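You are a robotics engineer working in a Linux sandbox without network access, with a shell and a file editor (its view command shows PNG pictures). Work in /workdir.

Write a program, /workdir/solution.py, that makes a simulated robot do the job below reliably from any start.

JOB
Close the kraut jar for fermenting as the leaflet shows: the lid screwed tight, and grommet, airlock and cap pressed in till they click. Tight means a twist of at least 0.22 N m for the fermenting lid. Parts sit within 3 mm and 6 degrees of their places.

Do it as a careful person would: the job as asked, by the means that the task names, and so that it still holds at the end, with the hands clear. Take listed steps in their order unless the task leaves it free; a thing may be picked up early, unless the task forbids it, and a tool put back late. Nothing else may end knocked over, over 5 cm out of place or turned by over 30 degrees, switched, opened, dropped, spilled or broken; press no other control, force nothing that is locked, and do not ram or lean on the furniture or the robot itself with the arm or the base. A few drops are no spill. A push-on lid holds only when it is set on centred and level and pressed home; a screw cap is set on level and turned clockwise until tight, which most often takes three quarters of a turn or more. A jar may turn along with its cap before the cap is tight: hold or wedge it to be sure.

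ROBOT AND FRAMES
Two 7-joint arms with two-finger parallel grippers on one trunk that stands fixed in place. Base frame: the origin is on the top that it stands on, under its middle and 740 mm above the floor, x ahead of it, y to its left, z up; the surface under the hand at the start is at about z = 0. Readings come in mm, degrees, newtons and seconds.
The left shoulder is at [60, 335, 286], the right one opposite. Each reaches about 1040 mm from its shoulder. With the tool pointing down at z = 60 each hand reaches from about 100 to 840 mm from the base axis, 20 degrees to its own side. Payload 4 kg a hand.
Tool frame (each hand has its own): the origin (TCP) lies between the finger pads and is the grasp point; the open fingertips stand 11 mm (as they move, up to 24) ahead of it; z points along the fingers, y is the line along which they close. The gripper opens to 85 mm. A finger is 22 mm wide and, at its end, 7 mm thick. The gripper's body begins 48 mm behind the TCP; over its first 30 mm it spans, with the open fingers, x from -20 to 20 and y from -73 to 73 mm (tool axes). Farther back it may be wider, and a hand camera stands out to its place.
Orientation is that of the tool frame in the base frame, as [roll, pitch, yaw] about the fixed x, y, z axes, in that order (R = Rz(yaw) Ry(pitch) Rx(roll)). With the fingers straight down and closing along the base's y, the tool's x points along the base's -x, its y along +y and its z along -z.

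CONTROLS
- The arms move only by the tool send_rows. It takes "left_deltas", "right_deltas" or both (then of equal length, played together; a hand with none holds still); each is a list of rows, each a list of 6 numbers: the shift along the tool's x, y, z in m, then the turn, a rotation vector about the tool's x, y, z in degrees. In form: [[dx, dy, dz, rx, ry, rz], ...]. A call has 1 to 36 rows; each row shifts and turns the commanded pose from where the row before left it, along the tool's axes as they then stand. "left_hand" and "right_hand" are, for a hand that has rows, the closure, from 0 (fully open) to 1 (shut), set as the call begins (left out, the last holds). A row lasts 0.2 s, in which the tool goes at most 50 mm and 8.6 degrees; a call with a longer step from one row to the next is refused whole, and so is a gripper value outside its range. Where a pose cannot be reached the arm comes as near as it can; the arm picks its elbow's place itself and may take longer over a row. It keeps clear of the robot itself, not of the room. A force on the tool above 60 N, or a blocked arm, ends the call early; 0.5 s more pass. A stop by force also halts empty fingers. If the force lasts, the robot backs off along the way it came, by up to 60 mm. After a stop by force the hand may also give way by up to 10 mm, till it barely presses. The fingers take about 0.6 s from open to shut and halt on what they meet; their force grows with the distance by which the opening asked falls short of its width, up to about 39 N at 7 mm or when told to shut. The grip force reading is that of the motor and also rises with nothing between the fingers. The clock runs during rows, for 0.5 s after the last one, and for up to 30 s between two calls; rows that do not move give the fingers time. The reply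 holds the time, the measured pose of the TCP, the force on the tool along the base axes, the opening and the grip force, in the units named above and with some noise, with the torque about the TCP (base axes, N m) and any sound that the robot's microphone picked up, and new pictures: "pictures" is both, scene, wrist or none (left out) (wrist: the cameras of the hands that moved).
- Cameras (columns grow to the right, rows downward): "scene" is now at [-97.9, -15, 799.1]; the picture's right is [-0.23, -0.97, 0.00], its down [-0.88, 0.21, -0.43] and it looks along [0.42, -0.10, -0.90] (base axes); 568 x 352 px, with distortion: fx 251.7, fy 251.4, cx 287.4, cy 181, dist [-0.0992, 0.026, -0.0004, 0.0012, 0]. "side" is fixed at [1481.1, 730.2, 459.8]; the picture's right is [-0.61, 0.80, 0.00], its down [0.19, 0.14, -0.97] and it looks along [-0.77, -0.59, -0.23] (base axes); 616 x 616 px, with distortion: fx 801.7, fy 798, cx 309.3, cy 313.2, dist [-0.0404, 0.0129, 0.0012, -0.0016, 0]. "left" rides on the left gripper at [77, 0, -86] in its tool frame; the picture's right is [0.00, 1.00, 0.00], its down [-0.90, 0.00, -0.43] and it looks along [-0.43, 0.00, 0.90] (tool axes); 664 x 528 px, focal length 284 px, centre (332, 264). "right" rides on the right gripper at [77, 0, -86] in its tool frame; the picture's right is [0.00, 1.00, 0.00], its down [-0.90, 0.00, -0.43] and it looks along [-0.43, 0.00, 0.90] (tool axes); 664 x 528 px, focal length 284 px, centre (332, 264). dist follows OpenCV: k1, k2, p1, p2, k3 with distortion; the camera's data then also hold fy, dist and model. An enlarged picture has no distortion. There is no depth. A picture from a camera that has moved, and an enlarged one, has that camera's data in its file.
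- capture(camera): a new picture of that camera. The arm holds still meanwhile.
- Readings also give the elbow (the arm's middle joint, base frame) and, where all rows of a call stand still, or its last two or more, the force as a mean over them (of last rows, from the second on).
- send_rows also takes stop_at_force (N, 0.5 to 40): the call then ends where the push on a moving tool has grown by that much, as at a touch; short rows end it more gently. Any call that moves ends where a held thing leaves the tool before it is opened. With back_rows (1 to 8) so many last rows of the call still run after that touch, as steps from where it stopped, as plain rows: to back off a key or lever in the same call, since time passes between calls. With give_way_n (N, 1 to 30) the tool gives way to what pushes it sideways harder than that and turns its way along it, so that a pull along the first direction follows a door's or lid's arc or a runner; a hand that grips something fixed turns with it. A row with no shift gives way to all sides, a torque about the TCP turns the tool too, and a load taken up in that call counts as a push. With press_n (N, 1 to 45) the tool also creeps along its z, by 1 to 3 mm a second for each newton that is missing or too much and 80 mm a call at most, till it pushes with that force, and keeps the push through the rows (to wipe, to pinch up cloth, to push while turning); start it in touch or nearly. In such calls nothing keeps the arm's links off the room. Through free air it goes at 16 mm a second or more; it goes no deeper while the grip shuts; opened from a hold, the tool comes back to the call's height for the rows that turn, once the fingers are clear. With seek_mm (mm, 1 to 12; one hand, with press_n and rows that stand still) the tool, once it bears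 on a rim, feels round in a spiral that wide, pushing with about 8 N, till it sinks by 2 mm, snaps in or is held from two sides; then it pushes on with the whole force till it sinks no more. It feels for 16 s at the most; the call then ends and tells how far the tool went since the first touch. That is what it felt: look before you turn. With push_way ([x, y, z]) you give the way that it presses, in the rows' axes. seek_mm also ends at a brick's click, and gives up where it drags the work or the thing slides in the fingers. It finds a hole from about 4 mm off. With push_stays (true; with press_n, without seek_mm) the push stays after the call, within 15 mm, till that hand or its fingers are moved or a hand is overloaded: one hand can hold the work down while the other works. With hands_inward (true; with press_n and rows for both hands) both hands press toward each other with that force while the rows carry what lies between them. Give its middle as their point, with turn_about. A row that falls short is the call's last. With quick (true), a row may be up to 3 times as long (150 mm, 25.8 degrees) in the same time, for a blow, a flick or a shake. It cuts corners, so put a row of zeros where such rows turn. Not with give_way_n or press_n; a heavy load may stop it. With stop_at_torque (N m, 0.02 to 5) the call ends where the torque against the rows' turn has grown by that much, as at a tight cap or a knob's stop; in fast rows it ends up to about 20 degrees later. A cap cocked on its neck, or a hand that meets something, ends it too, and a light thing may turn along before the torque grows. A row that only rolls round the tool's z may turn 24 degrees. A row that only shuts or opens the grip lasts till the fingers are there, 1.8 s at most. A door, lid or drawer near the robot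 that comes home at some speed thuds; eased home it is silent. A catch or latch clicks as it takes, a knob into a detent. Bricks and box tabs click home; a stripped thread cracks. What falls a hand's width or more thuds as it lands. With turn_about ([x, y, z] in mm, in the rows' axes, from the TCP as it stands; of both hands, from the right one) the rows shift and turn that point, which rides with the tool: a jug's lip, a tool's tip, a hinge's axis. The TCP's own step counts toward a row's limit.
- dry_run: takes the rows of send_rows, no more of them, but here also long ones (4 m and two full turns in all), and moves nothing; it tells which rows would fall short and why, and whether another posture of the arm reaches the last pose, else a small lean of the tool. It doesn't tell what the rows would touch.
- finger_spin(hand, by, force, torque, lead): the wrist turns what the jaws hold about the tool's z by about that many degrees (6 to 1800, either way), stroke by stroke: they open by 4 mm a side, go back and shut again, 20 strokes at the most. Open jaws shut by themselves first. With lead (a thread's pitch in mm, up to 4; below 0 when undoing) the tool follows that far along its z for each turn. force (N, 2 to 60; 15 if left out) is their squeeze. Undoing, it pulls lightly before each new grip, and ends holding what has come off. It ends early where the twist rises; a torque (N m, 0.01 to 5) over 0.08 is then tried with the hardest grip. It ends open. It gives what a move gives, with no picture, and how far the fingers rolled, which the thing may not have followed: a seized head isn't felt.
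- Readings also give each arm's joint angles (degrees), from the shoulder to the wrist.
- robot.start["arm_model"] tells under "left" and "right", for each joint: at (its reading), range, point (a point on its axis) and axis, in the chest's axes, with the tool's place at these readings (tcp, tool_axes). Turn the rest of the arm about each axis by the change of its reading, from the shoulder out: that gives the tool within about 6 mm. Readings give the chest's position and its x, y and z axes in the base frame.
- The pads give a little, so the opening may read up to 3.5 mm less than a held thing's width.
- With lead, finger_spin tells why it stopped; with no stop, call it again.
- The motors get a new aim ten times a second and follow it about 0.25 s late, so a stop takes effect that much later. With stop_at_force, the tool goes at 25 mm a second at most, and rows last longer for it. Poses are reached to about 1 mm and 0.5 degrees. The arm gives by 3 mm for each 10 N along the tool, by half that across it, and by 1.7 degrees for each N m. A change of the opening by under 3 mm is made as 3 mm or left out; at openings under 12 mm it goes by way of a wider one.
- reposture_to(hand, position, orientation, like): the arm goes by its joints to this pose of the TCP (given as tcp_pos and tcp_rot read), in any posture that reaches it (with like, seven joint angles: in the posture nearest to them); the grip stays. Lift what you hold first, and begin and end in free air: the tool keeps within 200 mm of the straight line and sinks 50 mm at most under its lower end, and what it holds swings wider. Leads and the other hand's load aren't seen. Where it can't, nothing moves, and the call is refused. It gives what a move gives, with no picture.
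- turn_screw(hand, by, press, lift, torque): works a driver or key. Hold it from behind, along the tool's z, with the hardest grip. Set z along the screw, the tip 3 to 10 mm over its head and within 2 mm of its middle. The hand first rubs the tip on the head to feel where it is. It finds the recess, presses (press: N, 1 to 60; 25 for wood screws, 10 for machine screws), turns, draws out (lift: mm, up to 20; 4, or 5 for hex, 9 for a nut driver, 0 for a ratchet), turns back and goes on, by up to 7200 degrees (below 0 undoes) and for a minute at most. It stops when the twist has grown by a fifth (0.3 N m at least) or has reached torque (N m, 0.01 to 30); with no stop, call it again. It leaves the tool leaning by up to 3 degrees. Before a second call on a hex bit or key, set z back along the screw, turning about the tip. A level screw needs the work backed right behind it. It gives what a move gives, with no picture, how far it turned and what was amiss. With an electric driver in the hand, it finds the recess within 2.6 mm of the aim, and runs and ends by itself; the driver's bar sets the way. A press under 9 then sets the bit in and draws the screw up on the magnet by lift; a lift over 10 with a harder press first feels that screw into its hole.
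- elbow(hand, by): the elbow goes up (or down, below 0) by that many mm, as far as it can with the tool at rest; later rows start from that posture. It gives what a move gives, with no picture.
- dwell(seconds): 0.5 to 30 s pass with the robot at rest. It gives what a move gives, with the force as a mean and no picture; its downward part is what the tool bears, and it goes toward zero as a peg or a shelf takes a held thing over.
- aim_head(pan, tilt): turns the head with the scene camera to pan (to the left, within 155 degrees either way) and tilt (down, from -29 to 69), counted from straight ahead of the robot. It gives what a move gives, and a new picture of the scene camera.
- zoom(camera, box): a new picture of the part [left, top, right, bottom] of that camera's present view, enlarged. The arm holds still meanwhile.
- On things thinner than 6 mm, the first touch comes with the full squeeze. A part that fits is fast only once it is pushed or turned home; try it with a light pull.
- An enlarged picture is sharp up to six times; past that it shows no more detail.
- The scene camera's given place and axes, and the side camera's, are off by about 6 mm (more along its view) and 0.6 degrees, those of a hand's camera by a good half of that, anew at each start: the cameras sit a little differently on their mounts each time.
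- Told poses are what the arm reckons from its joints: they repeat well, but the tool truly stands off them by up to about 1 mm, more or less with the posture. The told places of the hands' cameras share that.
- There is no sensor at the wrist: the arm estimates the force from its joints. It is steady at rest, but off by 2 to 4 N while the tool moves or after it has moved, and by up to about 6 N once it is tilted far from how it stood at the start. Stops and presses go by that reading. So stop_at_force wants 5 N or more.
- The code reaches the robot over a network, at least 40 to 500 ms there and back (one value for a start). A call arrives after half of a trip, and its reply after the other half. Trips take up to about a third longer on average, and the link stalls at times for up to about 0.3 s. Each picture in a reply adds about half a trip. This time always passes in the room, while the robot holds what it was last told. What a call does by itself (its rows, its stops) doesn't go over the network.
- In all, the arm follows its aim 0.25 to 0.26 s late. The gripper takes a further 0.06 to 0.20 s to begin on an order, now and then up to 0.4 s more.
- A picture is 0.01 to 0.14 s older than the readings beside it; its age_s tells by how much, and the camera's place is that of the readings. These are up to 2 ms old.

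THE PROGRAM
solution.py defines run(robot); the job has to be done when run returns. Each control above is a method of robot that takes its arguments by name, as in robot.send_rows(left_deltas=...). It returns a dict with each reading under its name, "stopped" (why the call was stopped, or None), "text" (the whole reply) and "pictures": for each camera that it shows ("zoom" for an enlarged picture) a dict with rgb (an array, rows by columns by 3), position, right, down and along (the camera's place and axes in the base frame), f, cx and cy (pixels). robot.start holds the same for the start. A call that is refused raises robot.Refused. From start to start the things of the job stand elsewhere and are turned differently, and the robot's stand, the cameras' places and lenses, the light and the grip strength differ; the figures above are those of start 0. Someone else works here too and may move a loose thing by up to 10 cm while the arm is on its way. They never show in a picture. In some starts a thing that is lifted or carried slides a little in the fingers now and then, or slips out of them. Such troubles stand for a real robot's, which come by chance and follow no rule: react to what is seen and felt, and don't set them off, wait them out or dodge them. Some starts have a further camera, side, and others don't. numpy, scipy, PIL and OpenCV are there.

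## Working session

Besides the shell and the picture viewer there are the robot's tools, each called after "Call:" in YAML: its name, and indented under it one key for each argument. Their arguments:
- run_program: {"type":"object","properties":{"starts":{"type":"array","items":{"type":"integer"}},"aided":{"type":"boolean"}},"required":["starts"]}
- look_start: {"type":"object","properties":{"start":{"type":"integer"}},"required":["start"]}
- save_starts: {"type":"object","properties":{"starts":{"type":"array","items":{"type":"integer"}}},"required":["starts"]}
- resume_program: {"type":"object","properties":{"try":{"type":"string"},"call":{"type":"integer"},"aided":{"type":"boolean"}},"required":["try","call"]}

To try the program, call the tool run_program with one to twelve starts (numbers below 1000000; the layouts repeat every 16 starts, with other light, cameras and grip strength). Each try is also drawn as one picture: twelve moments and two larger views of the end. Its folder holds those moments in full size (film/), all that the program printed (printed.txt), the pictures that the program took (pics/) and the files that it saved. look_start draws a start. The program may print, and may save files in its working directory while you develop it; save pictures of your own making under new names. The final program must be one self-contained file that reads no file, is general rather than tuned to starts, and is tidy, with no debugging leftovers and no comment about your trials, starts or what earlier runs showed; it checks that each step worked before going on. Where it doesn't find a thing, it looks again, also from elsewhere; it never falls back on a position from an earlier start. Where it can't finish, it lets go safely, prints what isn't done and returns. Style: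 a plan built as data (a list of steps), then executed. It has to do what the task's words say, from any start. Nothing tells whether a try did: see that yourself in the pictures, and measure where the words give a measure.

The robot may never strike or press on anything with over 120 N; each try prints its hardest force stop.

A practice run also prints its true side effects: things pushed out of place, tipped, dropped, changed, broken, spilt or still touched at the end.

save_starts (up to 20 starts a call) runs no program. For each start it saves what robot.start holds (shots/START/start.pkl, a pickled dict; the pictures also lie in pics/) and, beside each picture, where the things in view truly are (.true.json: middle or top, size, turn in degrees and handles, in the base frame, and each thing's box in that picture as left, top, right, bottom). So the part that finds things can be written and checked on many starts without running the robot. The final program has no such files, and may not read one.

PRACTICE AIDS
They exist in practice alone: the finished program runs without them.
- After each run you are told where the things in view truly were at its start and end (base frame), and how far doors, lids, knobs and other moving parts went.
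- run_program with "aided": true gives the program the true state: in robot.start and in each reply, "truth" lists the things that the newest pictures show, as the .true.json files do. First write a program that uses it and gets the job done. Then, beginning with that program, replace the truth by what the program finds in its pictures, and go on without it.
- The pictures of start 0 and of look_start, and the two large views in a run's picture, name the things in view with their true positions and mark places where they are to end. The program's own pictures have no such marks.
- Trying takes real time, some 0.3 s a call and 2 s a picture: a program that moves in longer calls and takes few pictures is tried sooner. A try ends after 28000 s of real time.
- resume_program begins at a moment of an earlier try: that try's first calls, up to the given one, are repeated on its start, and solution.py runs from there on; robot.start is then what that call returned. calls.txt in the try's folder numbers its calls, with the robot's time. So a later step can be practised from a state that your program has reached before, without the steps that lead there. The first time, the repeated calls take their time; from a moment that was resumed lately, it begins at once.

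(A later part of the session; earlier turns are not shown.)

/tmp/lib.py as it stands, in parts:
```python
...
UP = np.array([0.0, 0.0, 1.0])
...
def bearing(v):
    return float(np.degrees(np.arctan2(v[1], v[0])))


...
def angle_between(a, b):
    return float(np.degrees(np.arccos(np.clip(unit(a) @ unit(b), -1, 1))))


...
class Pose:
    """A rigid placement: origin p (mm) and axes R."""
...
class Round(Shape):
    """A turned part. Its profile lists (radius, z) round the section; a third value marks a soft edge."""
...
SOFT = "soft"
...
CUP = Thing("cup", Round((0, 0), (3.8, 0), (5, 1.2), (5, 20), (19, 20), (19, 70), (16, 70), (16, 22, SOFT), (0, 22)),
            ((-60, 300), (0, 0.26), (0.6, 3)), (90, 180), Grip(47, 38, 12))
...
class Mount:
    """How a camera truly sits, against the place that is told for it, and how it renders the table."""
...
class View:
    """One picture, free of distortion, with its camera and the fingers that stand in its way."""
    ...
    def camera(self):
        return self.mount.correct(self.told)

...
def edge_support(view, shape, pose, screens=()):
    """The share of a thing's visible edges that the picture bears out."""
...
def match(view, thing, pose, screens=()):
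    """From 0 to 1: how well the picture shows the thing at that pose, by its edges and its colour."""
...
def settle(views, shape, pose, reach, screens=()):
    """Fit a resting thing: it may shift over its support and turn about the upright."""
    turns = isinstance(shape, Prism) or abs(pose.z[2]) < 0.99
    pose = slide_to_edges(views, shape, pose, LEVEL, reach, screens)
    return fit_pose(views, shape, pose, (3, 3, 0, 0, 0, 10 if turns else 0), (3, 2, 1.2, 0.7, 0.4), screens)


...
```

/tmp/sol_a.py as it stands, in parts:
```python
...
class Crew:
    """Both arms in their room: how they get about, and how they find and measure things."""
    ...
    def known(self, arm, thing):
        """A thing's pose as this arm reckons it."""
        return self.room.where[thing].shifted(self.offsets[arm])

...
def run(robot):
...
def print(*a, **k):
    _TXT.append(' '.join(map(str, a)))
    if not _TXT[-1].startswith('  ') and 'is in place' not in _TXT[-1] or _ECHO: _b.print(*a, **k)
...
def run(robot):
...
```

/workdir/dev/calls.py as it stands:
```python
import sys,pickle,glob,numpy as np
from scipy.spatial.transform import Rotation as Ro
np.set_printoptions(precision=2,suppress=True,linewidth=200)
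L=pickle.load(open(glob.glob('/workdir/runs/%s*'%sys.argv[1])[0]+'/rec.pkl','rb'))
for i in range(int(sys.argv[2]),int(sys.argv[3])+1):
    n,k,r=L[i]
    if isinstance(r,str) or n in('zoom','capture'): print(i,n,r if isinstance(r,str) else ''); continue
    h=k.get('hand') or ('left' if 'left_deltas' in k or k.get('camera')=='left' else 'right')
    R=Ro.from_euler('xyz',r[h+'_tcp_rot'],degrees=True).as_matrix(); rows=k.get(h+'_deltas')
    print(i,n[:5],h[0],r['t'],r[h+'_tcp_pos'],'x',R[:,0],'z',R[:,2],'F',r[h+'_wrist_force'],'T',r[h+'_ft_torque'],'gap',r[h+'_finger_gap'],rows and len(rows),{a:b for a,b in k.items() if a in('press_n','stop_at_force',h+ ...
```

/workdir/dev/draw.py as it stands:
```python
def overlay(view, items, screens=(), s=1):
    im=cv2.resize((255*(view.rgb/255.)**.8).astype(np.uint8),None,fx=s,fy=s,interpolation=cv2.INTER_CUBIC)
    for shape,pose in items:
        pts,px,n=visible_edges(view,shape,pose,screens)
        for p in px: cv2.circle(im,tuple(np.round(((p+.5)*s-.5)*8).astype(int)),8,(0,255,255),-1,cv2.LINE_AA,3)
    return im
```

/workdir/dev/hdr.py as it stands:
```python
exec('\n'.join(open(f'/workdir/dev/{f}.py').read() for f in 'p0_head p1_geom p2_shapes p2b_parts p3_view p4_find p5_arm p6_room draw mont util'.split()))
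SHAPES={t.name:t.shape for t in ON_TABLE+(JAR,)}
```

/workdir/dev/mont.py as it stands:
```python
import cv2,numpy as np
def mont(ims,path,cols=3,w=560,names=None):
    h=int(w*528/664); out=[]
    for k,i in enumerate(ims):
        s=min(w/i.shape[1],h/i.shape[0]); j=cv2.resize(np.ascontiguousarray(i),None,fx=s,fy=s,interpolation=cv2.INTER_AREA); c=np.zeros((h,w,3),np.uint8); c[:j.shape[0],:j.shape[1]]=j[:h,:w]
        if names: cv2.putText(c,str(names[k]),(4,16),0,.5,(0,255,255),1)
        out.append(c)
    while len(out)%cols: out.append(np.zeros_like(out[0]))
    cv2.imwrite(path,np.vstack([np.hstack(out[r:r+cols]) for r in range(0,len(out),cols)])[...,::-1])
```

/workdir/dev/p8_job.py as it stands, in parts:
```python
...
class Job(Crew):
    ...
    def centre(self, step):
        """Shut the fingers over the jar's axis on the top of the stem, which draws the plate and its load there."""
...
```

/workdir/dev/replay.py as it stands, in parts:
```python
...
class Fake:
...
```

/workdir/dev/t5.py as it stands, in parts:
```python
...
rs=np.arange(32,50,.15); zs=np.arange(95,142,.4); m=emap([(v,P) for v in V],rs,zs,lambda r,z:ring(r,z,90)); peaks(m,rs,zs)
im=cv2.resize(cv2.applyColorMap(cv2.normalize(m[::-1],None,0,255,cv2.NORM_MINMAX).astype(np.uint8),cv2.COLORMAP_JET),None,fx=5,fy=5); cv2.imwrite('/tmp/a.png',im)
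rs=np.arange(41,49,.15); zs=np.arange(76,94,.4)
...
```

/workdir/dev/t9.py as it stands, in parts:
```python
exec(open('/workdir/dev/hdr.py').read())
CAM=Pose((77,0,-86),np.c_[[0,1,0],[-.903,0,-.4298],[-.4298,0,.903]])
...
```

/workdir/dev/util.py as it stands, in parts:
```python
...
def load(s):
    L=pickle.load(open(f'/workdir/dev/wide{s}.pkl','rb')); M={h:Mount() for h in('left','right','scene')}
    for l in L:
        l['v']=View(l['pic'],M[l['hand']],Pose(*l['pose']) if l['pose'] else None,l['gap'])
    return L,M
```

```bash
cd /workdir; python dev/replay.py 029_start6 335 283 > /tmp/out.txt 2>&1; tail -3 /tmp/out.txt; python dev/calls.py 029_start6 283 320 | cut -c1-230
```

```text
cup: there is no place for the cup
calls 336 robot t 775.4 cpu 86 heard [(165, 'thud'), (272, 'snap')]
22 overlays
283 repos l 718.8 [221.6, -42.2, 96.8] x [ 0.16  0.74 -0.65] z [-0.14 -0.63 -0.76] F [-2.1, 0.4, 2.6] T [0.31, -0.33, 0.29] gap 85.3 None {}  
284 send_ l 720.3 [222.0, -42.4, 96.8] x [ 0.16  0.75 -0.65] z [-0.14 -0.63 -0.76] F [-2.2, 0.3, 2.8] T [0.32, -0.33, 0.3] gap 55.9 1 {'left_hand': 0.3411764705882353}  
285 zoom 
286 send_ l 721.8 [217.8, -41.5, 96.7] x [ 0.16  0.75 -0.65] z [-0.14 -0.63 -0.76] F [-1.0, 0.4, 2.9] T [0.32, -0.26, 0.21] gap 55.9 1 {}  
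287 send_ l 726.0 [205.4, -94.9, 31.9] x [ 0.17  0.75 -0.65] z [-0.14 -0.63 -0.76] F [-0.3, -1.3, 3.8] T [0.54, -0.06, 0.34] gap 55.9 17 {'stop_at_force': 8}  
288 send_ l 727.9 [205.5, -94.9, 31.9] x [ 0.16  0.75 -0.65] z [-0.14 -0.63 -0.76] F [-0.4, -1.1, 4.1] T [0.51, -0.09, 0.36] gap 38.7 1 {'left_hand': 1.0}  
289 send_ l 729.5 [218.2, -41.4, 96.9] x [ 0.16  0.75 -0.64] z [-0.14 -0.63 -0.77] F [-1.1, -1.1, 3.2] T [0.43, 0.09, 0.2] gap 38.7 3 {}  
290 repos l 733.9 [256.3, -134.7, 196.7] x [ 0.16  0.75 -0.64] z [-0.14 -0.63 -0.77] F [-2.9, -1.7, 2.2] T [0.47, -0.28, 0.34] gap 38.7 None {}  
291 reposture_to it found no way there; nothing moved
292 reposture_to it found no way there; nothing moved
293 repos l 736.4 [224.0, -61.5, 256.8] x [ 0.16  0.75 -0.64] z [-0.14 -0.63 -0.77] F [-1.1, -1.4, 2.9] T [0.41, -0.12, 0.17] gap 38.7 None {}  
294 reposture_to it found no way there; nothing moved
295 reposture_to it found no way there; nothing moved
296 repos l 740.9 [242.5, 21.1, 180.0] x [ 0.71  0.7  -0.02] z [-0.09  0.06 -0.99] F [-0.6, -1.1, 0.8] T [0.21, 0.0, 0.01] gap 38.5 None {}  
297 repos l 744.7 [428.8, -17.6, 264.4] x [0.57 0.29 0.76] z [ 0.68  0.35 -0.64] F [0.5, 0.5, 2.0] T [-0.19, -0.21, -0.3] gap 38.5 None {}  
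298 zoom 
299 send_ l 746.6 [427.0, -16.2, 246.2] x [0.58 0.29 0.76] z [ 0.67  0.36 -0.65] F [0.3, 0.3, 1.1] T [-0.11, 0.0, -0.28] gap 38.5 1 {}  
300 zoom 
301 send_ l 748.1 [427.4, -15.8, 243.0] x [0.58 0.29 0.76] z [ 0.67  0.36 -0.65] F [0.1, 0.1, 0.8] T [-0.09, -0.12, -0.23] gap 38.5 1 {}  
302 zoom 
303 send_ l 750.3 [425.8, -16.6, 230.3] x [0.63 0.31 0.71] z [ 0.63  0.34 -0.7 ] F [-0.4, -0.6, 0.4] T [0.0, -0.15, -0.22] gap 38.5 3 {'stop_at_force': 8}  
304 send_ l 752.9 [426.1, -17.1, 221.2] x [0.63 0.31 0.71] z [ 0.63  0.33 -0.7 ] F [0.2, 1.0, 0.3] T [0.01, -0.17, -0.27] gap 38.5 16 {'stop_at_force': 6}  stopped in row 8 (left hand): the force on the tool changed 
305 send_ l 754.7 [426.2, -17.0, 221.1] x [0.62 0.32 0.72] z [ 0.63  0.33 -0.7 ] F [-0.6, 1.0, 8.9] T [0.01, -0.19, -0.27] gap 38.5 5 {'press_n': 9}  
306 send_ l 756.5 [426.4, -16.9, 221.1] x [0.62 0.32 0.72] z [ 0.64  0.33 -0.7 ] F [0.0, 1.3, 8.9] T [-0.02, -0.18, -0.27] gap 38.5 5 {'press_n': 9}  
307 send_ l 758.3 [426.5, -17.0, 221.1] x [0.62 0.32 0.72] z [ 0.63  0.33 -0.7 ] F [0.7, 1.9, 8.6] T [0.02, -0.25, -0.27] gap 38.5 5 {'press_n': 9}  
308 send_ l 759.5 [425.0, -16.6, 267.8] x [0.63 0.31 0.71] z [ 0.63  0.33 -0.71] F [-0.3, 0.1, 0.4] T [0.0, -0.24, -0.33] gap 38.5 2 {}  
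309 repos l 760.7 [426.5, -17.9, 267.8] x [0.62 0.33 0.71] z [ 0.62  0.35 -0.7 ] F [2.0, 0.4, 0.4] T [-0.01, 0.02, -0.33] gap 38.5 None {}  
310 zoom 
311 send_ l 762.6 [426.1, -17.5, 246.8] x [0.62 0.33 0.71] z [ 0.62  0.35 -0.7 ] F [-0.7, 0.1, 0.3] T [-0.09, -0.14, -0.24] gap 38.5 1 {}  
312 zoom 
313 send_ l 764.1 [426.2, -17.3, 244.0] x [0.62 0.33 0.71] z [ 0.62  0.35 -0.7 ] F [0.4, 1.6, 1.5] T [-0.29, 0.04, -0.31] gap 38.5 1 {}  
314 zoom 
315 send_ l 766.4 [425.9, -17.2, 229.5] x [0.62 0.33 0.71] z [ 0.63  0.34 -0.7 ] F [-0.8, 0.5, 1.2] T [-0.07, -0.05, -0.18] gap 38.5 3 {'stop_at_force': 8}  
316 send_ l 768.6 [425.8, -17.3, 221.3] x [0.62 0.33 0.71] z [ 0.63  0.34 -0.7 ] F [-1.4, 0.2, 3.3] T [-0.14, -0.01, -0.2] gap 38.5 16 {'stop_at_force': 6}  stopped in row 7 (left hand): the force on the tool changed 
317 send_ l 770.5 [425.9, -17.5, 221.2] x [0.62 0.33 0.71] z [ 0.63  0.34 -0.7 ] F [-2.4, 1.1, 10.2] T [-0.08, 0.0, -0.21] gap 38.5 5 {'press_n': 9}  
318 send_ l 772.3 [426.2, -17.6, 221.2] x [0.62 0.33 0.71] z [ 0.63  0.34 -0.7 ] F [-1.8, 0.8, 8.4] T [-0.11, 0.0, -0.19] gap 38.5 5 {'press_n': 9}  
319 send_ l 774.1 [426.1, -17.6, 221.2] x [0.61 0.33 0.71] z [ 0.63  0.34 -0.7 ] F [-0.8, 0.9, 10.0] T [-0.12, -0.05, -0.21] gap 38.5 5 {'press_n': 9}  
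320 send_ l 775.4 [424.9, -17.4, 268.6] x [0.62 0.34 0.71] z [ 0.62  0.35 -0.71] F [0.4, -0.1, -0.3] T [-0.03, -0.08, -0.21] gap 38.5 2 {}  
```

View /tmp/r0.png

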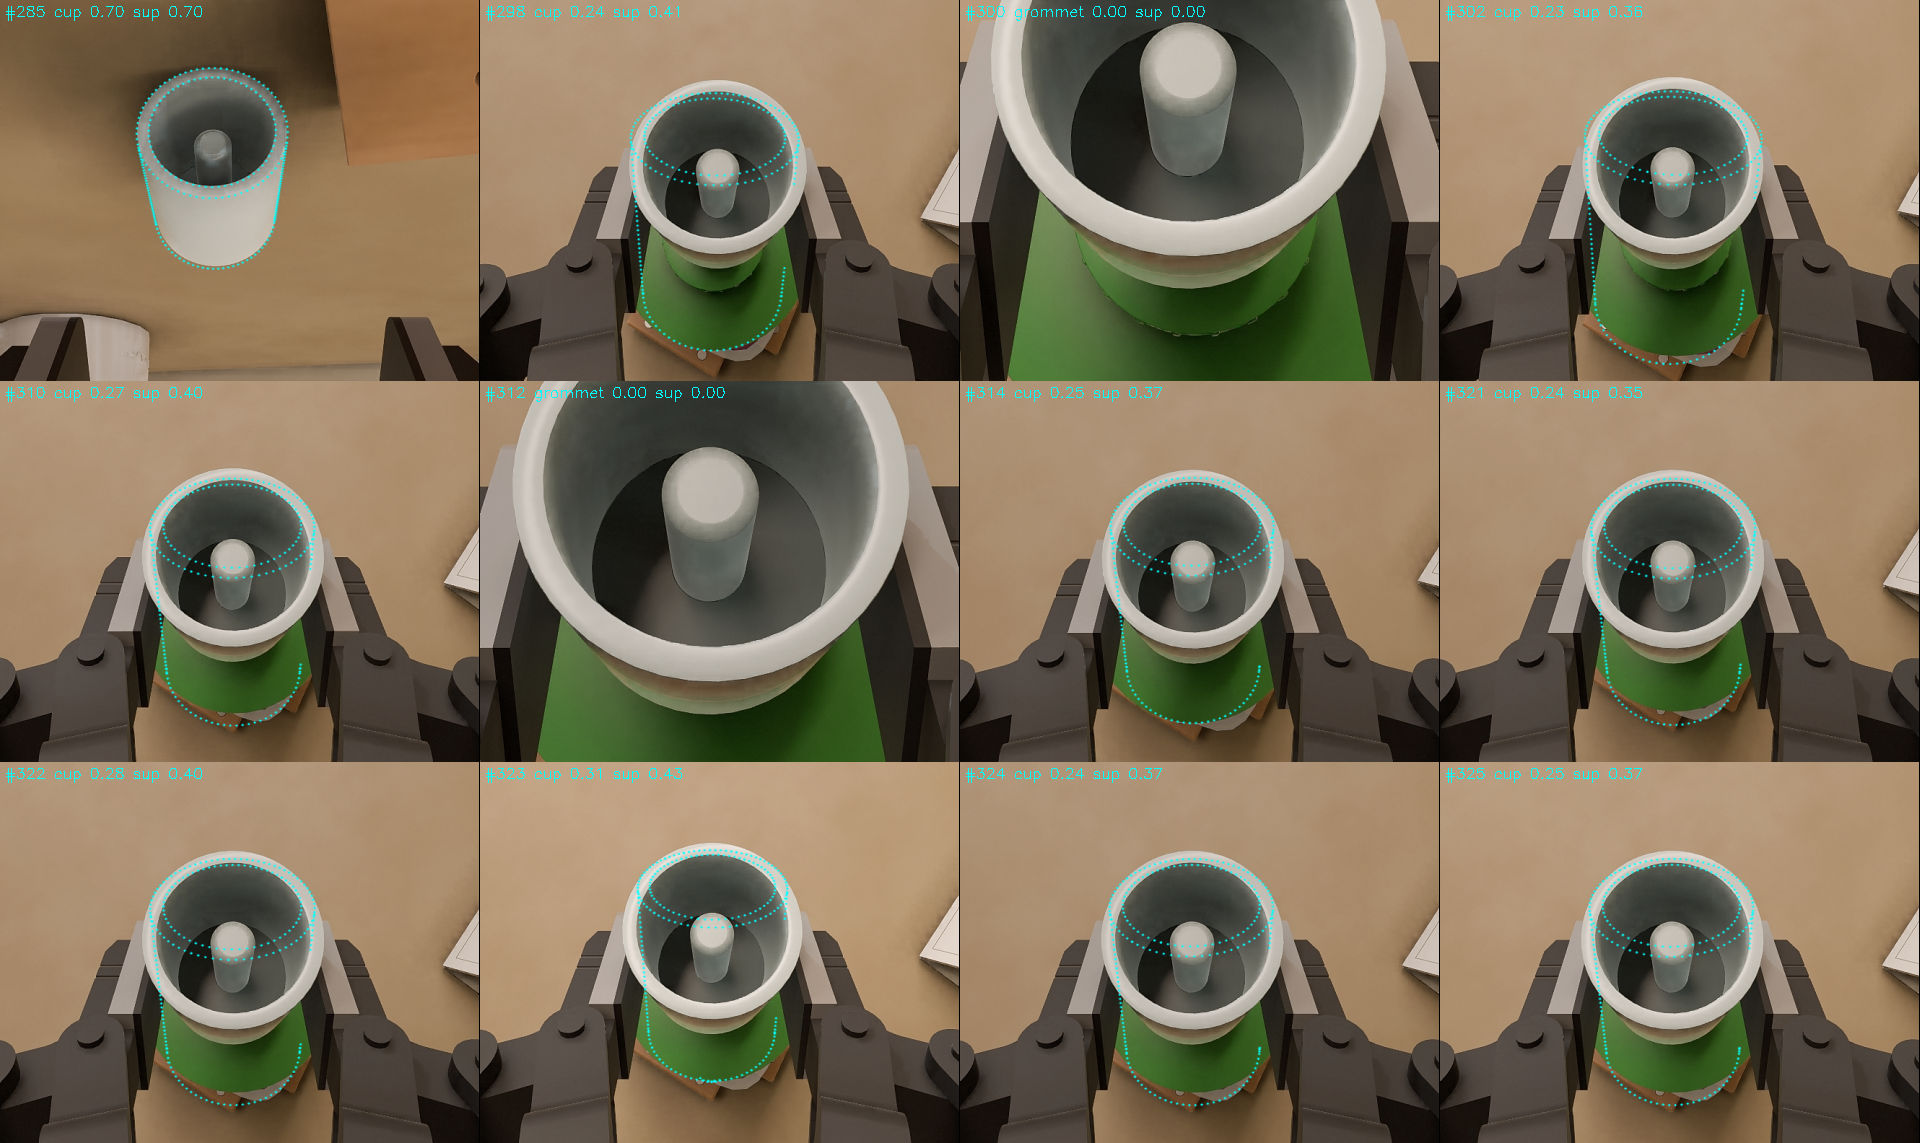

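```bash
cd /workdir; cat dev/draw.py; cat > dev/views.py <<'E'
"""views.py RUN first last out.pkl : replay a run and pickle the in-hand views with the held prior"""
import sys,pickle
src=open('/workdir/dev/replay.py').read().split('F=Fake()')[0]; OUT=sys.argv[4]; sys.argv=[sys.argv[0],sys.argv[1],sys.argv[3],sys.argv[2]]
exec(src)
F=Fake(); R=[]; _f=fit_in_hand; _s=settle
def pk(v): return dict(rgb=v.rgb,f=v.f,cx=v.centre[0],cy=v.centre[1],position=v.camera.p,right=v.camera.R[:,0],down=v.camera.R[:,1],along=v.camera.R[:,2],tool=(v.tool.p,v.tool.R),gap=v.gap,table=v.table_rgb)
def fit_in_hand(v,part,held):
    r=_f(v,part,held)
    if F.i>=FIRST: R.append(('hand',F.i,part.name,pk(v),(held.p,held.R),r[0]))
    return r
_mm=Crew.measure
def measure(s,arm,th):
    old=s.known(arm,th); ll=arm.look_closely; got=[]
    arm.look_closely=lambda *a:(got.append(ll(*a)),got[-1])[1]
    r=_mm(s,arm,th); del arm.look_closely
    if F.i>=FIRST: R.append(('table',F.i,th.name,pk(got[0]),(old.p,old.R),r))
    return r
Crew.measure=measure
import io,contextlib
with contextlib.redirect_stdout(io.StringIO()):
    try: run(F)
    except End: pass
pickle.dump(R,open(OUT,'wb')); print([(r[0],r[1],r[2],round(r[5],2)) for r in R])
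E
(python dev/views.py 029_start6 283 324 /tmp/v6.pkl &  python dev/views.py 029_start3 225 248 /tmp/v3.pkl; wait); (python dev/views.py 029_start10 255 285 /tmp/v10.pkl & python dev/views.py 029_start9 285 310 /tmp/v9.pkl; wait); grep -h "measure.*grommet\|inspect plate\|inspect weight" runs/029_start{3,8,9,10,7}/trace.txt | cut -c1-120
```

```text
def overlay(view, items, screens=(), s=1):
    im=cv2.resize((255*(view.rgb/255.)**.8).astype(np.uint8),None,fx=s,fy=s,interpolation=cv2.INTER_CUBIC)
    for shape,pose in items:
        pts,px,n=visible_edges(view,shape,pose,screens)
        for p in px: cv2.circle(im,tuple(np.round(((p+.5)*s-.5)*8).astype(int)),8,(0,255,255),-1,cv2.LINE_AA,3)
    return im
[('table', 229, 'cup', 0.87), ('hand', 238, 'cup', 0.92), ('table', 240, 'grommet', 0.88), ('hand', 242, 'cup', 0.92)]
[('table', 285, 'cup', 0.7), ('hand', 298, 'cup', 0.55), ('table', 300, 'grommet', 0.0), ('hand', 302, 'cup', 0.63), ('hand', 310, 'cup', 0.59), ('table', 312, 'grommet', 0.0), ('hand', 314, 'cup', 0.59), ('hand', 321, 'cup', 0.65), ('hand', 322, 'cup', 0.52), ('hand', 323, 'cup', 0.68), ('hand', 324, 'cup', 0.59)]
[('table', 261, 'cup', 0.93), ('hand', 268, 'cup', 0.88), ('table', 270, 'grommet', 0.95), ('hand', 272, 'cup', 0.87)]
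[('table', 291, 'cup', 0.88), ('hand', 299, 'cup', 0.93), ('table', 301, 'grommet', 0.81), ('hand', 303, 'cup', 0.95)]
  #63 t206 inspect plate 0.88 [334.4 -37.   83.3] tilt 0.2 from jar [-0.  0.]
  #89 t257 inspect weight 0.78 [333.6 -47.8  86.2] tilt 0.7 from jar [-0.5 -9.3]
  #94 t266 inspect plate 0.88 [333.5 -46.9  83.1] tilt 0.2 from jar [-0.5 -8.4]
  #105 t287 inspect plate 0.68 [333.8 -39.6  83.1] tilt 0.7 from jar [-0.3 -1.1]
  #189 t493 measure left grommet 0.62 [ 239.5 -116.9    0. ] tilt 0.0 change [-1.  -0.9  0. ]
  #240 t590 measure right grommet 0.88 [333.  -35.1 148. ] tilt 1.1 change [-1.8  1.8  0.2]
  #64 t194 inspect plate 0.77 [388.  -59.6  84.7] tilt 0.2 from jar [0.1 0.2]
  #88 t236 inspect weight 0.91 [387.6 -63.4  88.6] tilt 0.4 from jar [-0.3 -3.6]
  #93 t243 inspect plate 0.81 [387.8 -62.4  84.9] tilt 0.1 from jar [-0.1 -2.6]
  #104 t262 inspect plate 0.82 [387.8 -58.8  85.3] tilt 0.2 from jar [-0.1  1. ]
  #185 t443 measure right grommet 0.90 [226.6  30.2   0. ] tilt 0.0 change [-1.6 -0.4  0. ]
  #205 t494 measure right grommet 0.88 [226.5  30.3   0. ] tilt 0.0 change [ 0.9 -0.1  0. ]
  #254 t572 measure left grommet 0.98 [390.9 -59.3 150.3] tilt 0.3 change [1.1 0.8 0.3]
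  #65 t206 inspect plate 0.88 [439.3 -10.6  85.6] tilt 0.1 from jar [ 0.2 -0.2]
  #90 t253 inspect weight 0.79 [439.3 -10.6  88.2] tilt 0.8 from jar [ 0.5 -1.1]
  #95 t261 inspect plate 0.82 [439.1 -10.   84.4] tilt 0.1 from jar [ 0.4 -0.4]
  #189 t467 measure right grommet 0.81 [520.  -77.2   0. ] tilt 0.0 change [ 0.4 -0.1  0. ]
  #209 t516 measure right grommet 0.78 [ 557.1 -155.8    0. ] tilt 0.0 change [ 0.3 -0.7  0. ]
  #229 t561 measure right grommet 0.84 [ 557.4 -155.7    0. ] tilt 0.0 change [ 0.  -0.6  0. ]
  #249 t604 measure right grommet 0.79 [ 558.  -155.3    0. ] tilt 0.0 change [-0.1 -0.5  0. ]
  #301 t698 measure right grommet 0.81 [440.3 -10.2 149. ] tilt 0.9 change [ 1.7 -0.5 -0. ]
  #65 t192 inspect plate 0.87 [437.  -10.2  84.6] tilt 0.0 from jar [ 0.5 -0.1]
  #88 t227 inspect weight 0.86 [433.1 -10.2  88.1] tilt 0.1 from jar [-3.3 -0.1]
  #93 t234 inspect plate 0.89 [434.1 -10.5  84.4] tilt 0.1 from jar [-2.4 -0.4]
  #104 t252 inspect plate 0.82 [435.  -10.1  84.8] tilt 0.1 from jar [-1.5 -0. ]
  #183 t419 measure left grommet 0.90 [271.  115.6   0. ] tilt 0.0 change [-0.3  0.3  0. ]
  #220 t475 measure right grommet 0.86 [251.4  73.3   0. ] tilt 0.0 change [ 0. -1.  0.]
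  #270 t556 measure right grommet 0.95 [438.7 -12.  149.9] tilt 0.2 change [ 1.6 -1.1  0.3]
  #64 t193 inspect plate 0.86 [439.3 -11.6  84.5] tilt 0.2 from jar [ 0.2 -0.7]
  #88 t234 inspect weight 0.87 [433.9 -11.3  87.8] tilt 0.2 from jar [-5.2 -0.5]
  #93 t241 inspect plate 0.73 [434.9 -11.5  84.6] tilt 0.0 from jar [-4.2 -0.7]
  #104 t261 inspect plate 0.73 [439.7 -10.3  84.3] tilt 0.2 from jar [0.6 0.6]
  #182 t425 measure right grommet 0.94 [ 360.7 -212.3    0. ] tilt 0.0 change [ 1.6 -0.7  0. ]
```

```bash
cd /workdir; cat > /tmp/c.py <<'E'
exec(open('/workdir/dev/hdr.py').read())
import dataclasses
def view(d):
    m=Mount(); m.table_rgb=d['table']; return View(d,m,Pose(*d['tool']),d['gap'])
R=[r for s in (6,3,10,9) for r in pickle.load(open(f'/tmp/v{s}.pkl','rb')) if r[2]=='cup']
R=[r for r in R if r[1] not in (310,321,323,324)]
M={'old':CUP.shape,
 'new':Round((0, 0), (3.8, 0), (5, 1.2), (5, 20), (19, 20), (19, 70), (16, 70), (16, 23), (5, 23), (5, 63), (0, 64)),
 'new2':Round((0, 0), (3.8, 0), (5, 1.2), (5, 20), (19, 20), (19, 69.2), (18.2,70,SOFT),(16.8,70,SOFT),(16, 69.2), (16, 23), (5, 23), (5, 63), (0, 64)),
 'new3':Round((0, 0), (3.8, 0), (5, 1.2), (5, 20), (19, 20), (19, 69.2), (18.2,70,SOFT),(16.8,70,SOFT),(16, 69.2), (16, 24), (5, 24), (5, 63), (0, 64))}
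ims=[];names=[]
for name,shape in M.items():
    part=dataclasses.replace(CUP,shape=shape); o=[]
    for kind,i,_,d,prior,_ in R:
        v=view(d); prior=Pose(*prior)
        if kind=='hand':
            sc,h=fit_in_hand(v,part,prior); pose=v.tool@h; o.append('%d: %.2f/%.2f %s %.1f'%(i,sc,edge_support(v,shape,pose),h.p.round(1),angle_between(h.z,-UP)))
        else:
            pose=settle([v],shape,prior,8); sc=match(v,part,pose); o.append('%d: %.2f %s %.1f'%(i,sc,pose.p.round(1),bearing(pose.z)))
        if name=='new2': ims.append(overlay(v,[(shape,pose)])); names.append(o[-1])
    print(name); print('   '+'\n   '.join(o))
mont(ims[:8],'/tmp/a.png',4,480,names)
E
python /tmp/c.py
```

```text
old
   285: 0.70 [ 195.3 -142.5   19. ] 77.5
   298: 0.55/0.97 [-30.5   1.9  43.2] 49.8
   302: 0.63/1.00 [-26.5   1.9  47.2] 45.4
   314: 0.59/0.99 [-26.    1.6  47.6] 45.2
   322: 0.52/0.91 [-28.8   2.5  43. ] 49.4
   229: 0.87 [ 462.9 -310.    19. ] 31.8
   238: 0.92/0.92 [-49.1   0.   12.8] 90.0
   242: 0.92/0.92 [-49.    0.2  12.7] 90.1
   261: 0.93 [393.1 169.8  19. ] -152.0
   268: 0.88/0.88 [40.5 -1.  28.1] 69.9
   272: 0.87/0.87 [40.5 -0.6 28.3] 70.0
   291: 0.88 [186.6  43.   19. ] -5.5
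   299: 0.93/0.93 [-47.8  -1.2  12.7] 90.0
   303: 0.95/0.95 [-47.9  -0.8  12.2] 90.1
new
   285: 0.74 [ 195.5 -142.6   19. ] 77.7
   298: 0.53/0.95 [-30.5   1.9  43.2] 49.8
   302: 0.52/0.95 [-29.5   1.9  42.3] 49.9
   314: 0.48/0.96 [-29.1   2.   42.6] 49.9
   322: 0.48/0.96 [-29.3   1.7  42.2] 50.1
   229: 0.88 [ 462.9 -310.    19. ] 31.8
   238: 0.85/0.85 [-49.1   0.   12.8] 90.0
   242: 0.86/0.86 [-49.    0.2  12.7] 90.1
   261: 0.93 [393.1 169.8  19. ] -152.0
   268: 0.88/0.88 [40.5 -1.  28.1] 69.9
   272: 0.87/0.87 [40.5 -0.6 28.3] 70.0
   291: 0.88 [186.6  43.   19. ] -5.5
   299: 0.88/0.88 [-47.8  -1.2  12.7] 90.0
   303: 0.89/0.89 [-47.9  -0.8  12.2] 90.1
new2
   285: 0.73 [ 195.6 -141.8   19. ] 77.6
   298: 0.94/0.95 [-30.    1.8  42.7] 49.9
   302: 0.94/0.94 [-28.9   1.9  41.7] 50.0
   314: 0.92/0.95 [-28.6   2.   42. ] 50.0
   322: 0.72/0.72 [-25.7   2.   46.4] 45.6
   229: 0.91 [ 463.5 -309.6   19. ] 31.8
   238: 0.85/0.85 [-48.2   0.1  12.1] 90.4
   242: 0.85/0.85 [-48.    0.2  11.9] 90.5
   261: 0.77 [393.1 169.8  19. ] -152.0
   268: 0.90/0.90 [40.8 -1.1 27.5] 69.5
   272: 0.85/0.85 [40.7 -0.8 27.6] 69.6
   291: 0.84 [187.3  43.   19. ] -5.5
   299: 0.87/0.87 [-46.8  -1.3  11.9] 90.4
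   303: 0.87/0.87 [-46.9  -0.9  11.4] 90.4
new3
   285: 0.73 [ 195.6 -141.8   19. ] 77.6
   298: 0.94/0.95 [-30.    1.8  42.7] 49.9
   302: 0.94/0.94 [-28.9   1.9  41.7] 50.0
   314: 0.72/0.73 [-27.5   1.5  43.8] 48.3
   322: 0.72/0.72 [-25.7   1.9  46.6] 45.5
   229: 0.91 [ 463.5 -309.6   19. ] 31.8
   238: 0.85/0.85 [-48.2   0.1  12.1] 90.4
   242: 0.85/0.85 [-48.    0.2  11.9] 90.5
   261: 0.77 [393.1 169.8  19. ] -152.0
   268: 0.90/0.90 [40.8 -1.1 27.5] 69.5
   272: 0.85/0.85 [40.7 -0.8 27.6] 69.6
   291: 0.84 [187.3  43.   19. ] -5.5
   299: 0.87/0.87 [-46.8  -1.3  11.9] 90.4
   303: 0.87/0.87 [-46.9  -0.9  11.4] 90.4
```

View /tmp/a.png

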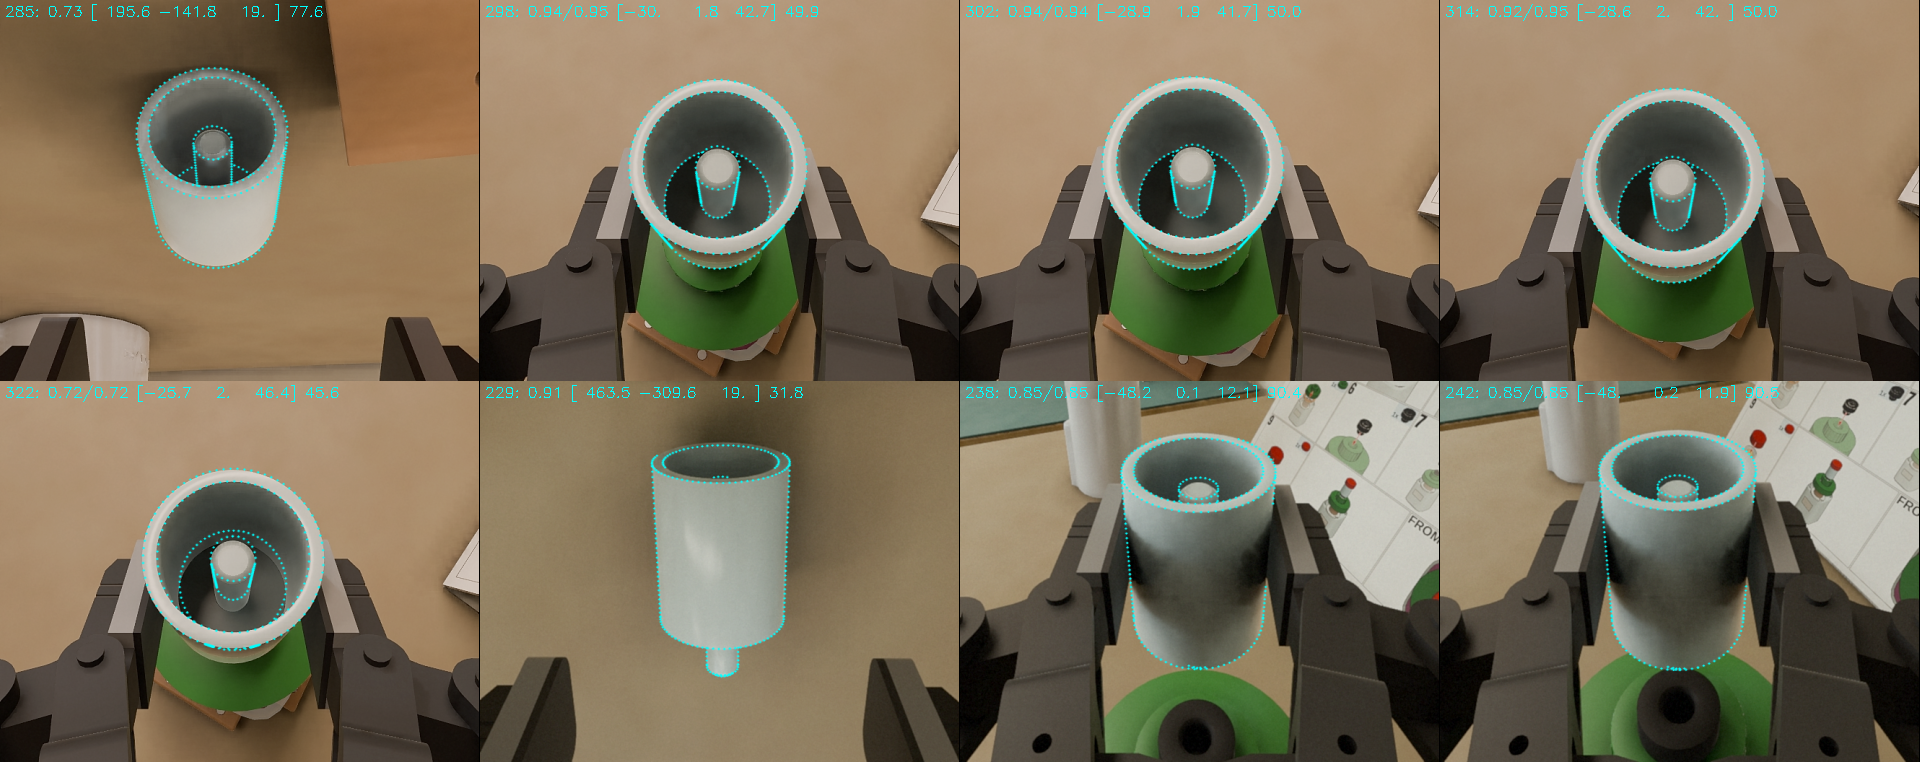

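```bash
cd /workdir; for s in 3 4 6 7 8 9 10; do echo "== $s"; awk '/inspect seal/{n++} n==1' runs/029_start$s/trace.txt | grep "^     #" | sed -E 's/.*#([0-9]+) send_rows (press [0-9.]+)? ?\[[-0-9. ]+, [-0-9. ]+, ([-0-9.]+)\] F \[([^]]*)\].*gap [0-9.]+ *(.{0,30}).*/\2 z\3 F(\4) \5;/' | tr '\n' ' '; echo; done; tail -5 runs/029_start3/printed.txt; ls runs/029_start3
```

```text
== 3
 z161.6 F(0.3, 0.4, 2.9) stopped in row 8 (left hand): ; press 9 z161.0 F(0.6, 1.0, 8.6) ; press 21 z157.2 F(0.3, 0.3, 17.7) ; press 33 z153.7 F(0.1, -0.7, 32.9) ; press 45 z152.8 F(-1.5, 0.1, 46.0) ; press 27.0 z153.8 F(-0.4, 0.1, 28.9) ; press 6 z157.2 F(2.4, -0.1, 1.0) stopped in row 5 (left hand): ; 
== 4
 z160.4 F(0.6, 0.5, 4.0) stopped in row 9 (right hand):; press 9 z160.0 F(0.7, 1.1, 9.4) ; press 21 z154.7 F(2.0, 1.1, 17.5) ; press 33 z153.7 F(0.0, -0.2, 34.6) ; press 45 z152.9 F(-2.5, -1.6, 47.0) ; press 27.0 z154.1 F(1.7, -0.6, 27.0) ; press 6 z154.7 F(-0.3, 0.1, 6.5) stopped in row 5 (right hand):; 
== 6
 z159.7 F(-1.6, -1.5, 1.7) stopped in row 9 (left hand): ; press 9 z158.3 F(0.4, -1.8, 7.1) ; press 21 z155.5 F(0.5, -1.2, 22.3) ; press 33 z154.5 F(-0.2, 0.3, 33.4) ; press 45 z154.2 F(-3.0, 2.3, 48.4) ; press 27.0 z155.2 F(-2.1, -0.3, 27.9) ; press 6 z158.2 F(-0.3, -0.8, 1.3) stopped in row 5 (left hand): ; 
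== 7
 z160.4 F(-1.8, 0.2, 0.3) stopped in row 8 (right hand):; press 9 z158.1 F(-1.3, 0.1, 8.3) ; press 21 z154.2 F(-1.6, 1.5, 22.3) ; press 33 z153.7 F(-3.4, -0.9, 35.1) ; press 45 z152.7 F(-5.5, -2.4, 47.3) ; press 27.0 z153.7 F(-1.5, -0.8, 28.6) ; press 6 z155.0 F(0.5, 1.2, -0.1) stopped in row 5 (right hand):; 
== 8
 z160.5 F(-0.6, 0.4, 2.5) stopped in row 9 (left hand): ; press 9 z159.6 F(-0.1, -0.6, 8.6) ; press 21 z154.9 F(-1.8, -0.6, 21.3) ; press 33 z154.3 F(-1.5, -0.4, 34.4) ; press 45 z153.4 F(-4.6, 2.6, 47.1) ; press 27.0 z154.5 F(0.2, 0.1, 27.4) ; press 6 z157.3 F(1.4, -1.1, -1.2) stopped in row 5 (left hand): ; 
== 9
 z160.7 F(-1.1, -1.4, 3.5) stopped in row 9 (right hand):; press 9 z153.3 F(1.0, 0.2, -0.2) ; press 21 z152.2 F(-1.5, 1.1, 23.0) ; press 33 z151.1 F(-5.4, -2.0, 35.2) ; press 45 z153.2 F(0.8, 0.8, 2.1) stopped in row 1 (right hand):; press 27.0 z152.7 F(6.1, 3.6, 28.3) ; press 6 z156.4 F(5.7, 3.7, 3.9) ;  z194.9 F(-0.3, 2.2, -0.9) stopped in row 2 (right hand):; 
== 10
 z160.7 F(1.1, -0.1, -0.6) stopped in row 8 (right hand):; press 9 z157.0 F(3.8, 1.0, 7.2) ; press 21 z153.7 F(2.5, -0.1, 20.9) ; press 33 z152.7 F(0.9, -1.7, 34.3) ; press 45 z151.7 F(-0.3, -4.6, 45.2) ; press 27.0 z153.1 F(1.6, -0.8, 27.7) ; press 6 z154.4 F(1.5, 0.3, 5.8) ;  z198.6 F(1.1, 1.3, -0.2) stopped in row 2 (right hand):; 
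the jar is closed
calls 339 robot t 774.8 cpu 55 heard [(217, 'snap'), (264, 'snap'), (329, 'snap')]
calls.txt
film
film.png
pics
printed.txt
rec.pkl
solution.py
trace.txt
```

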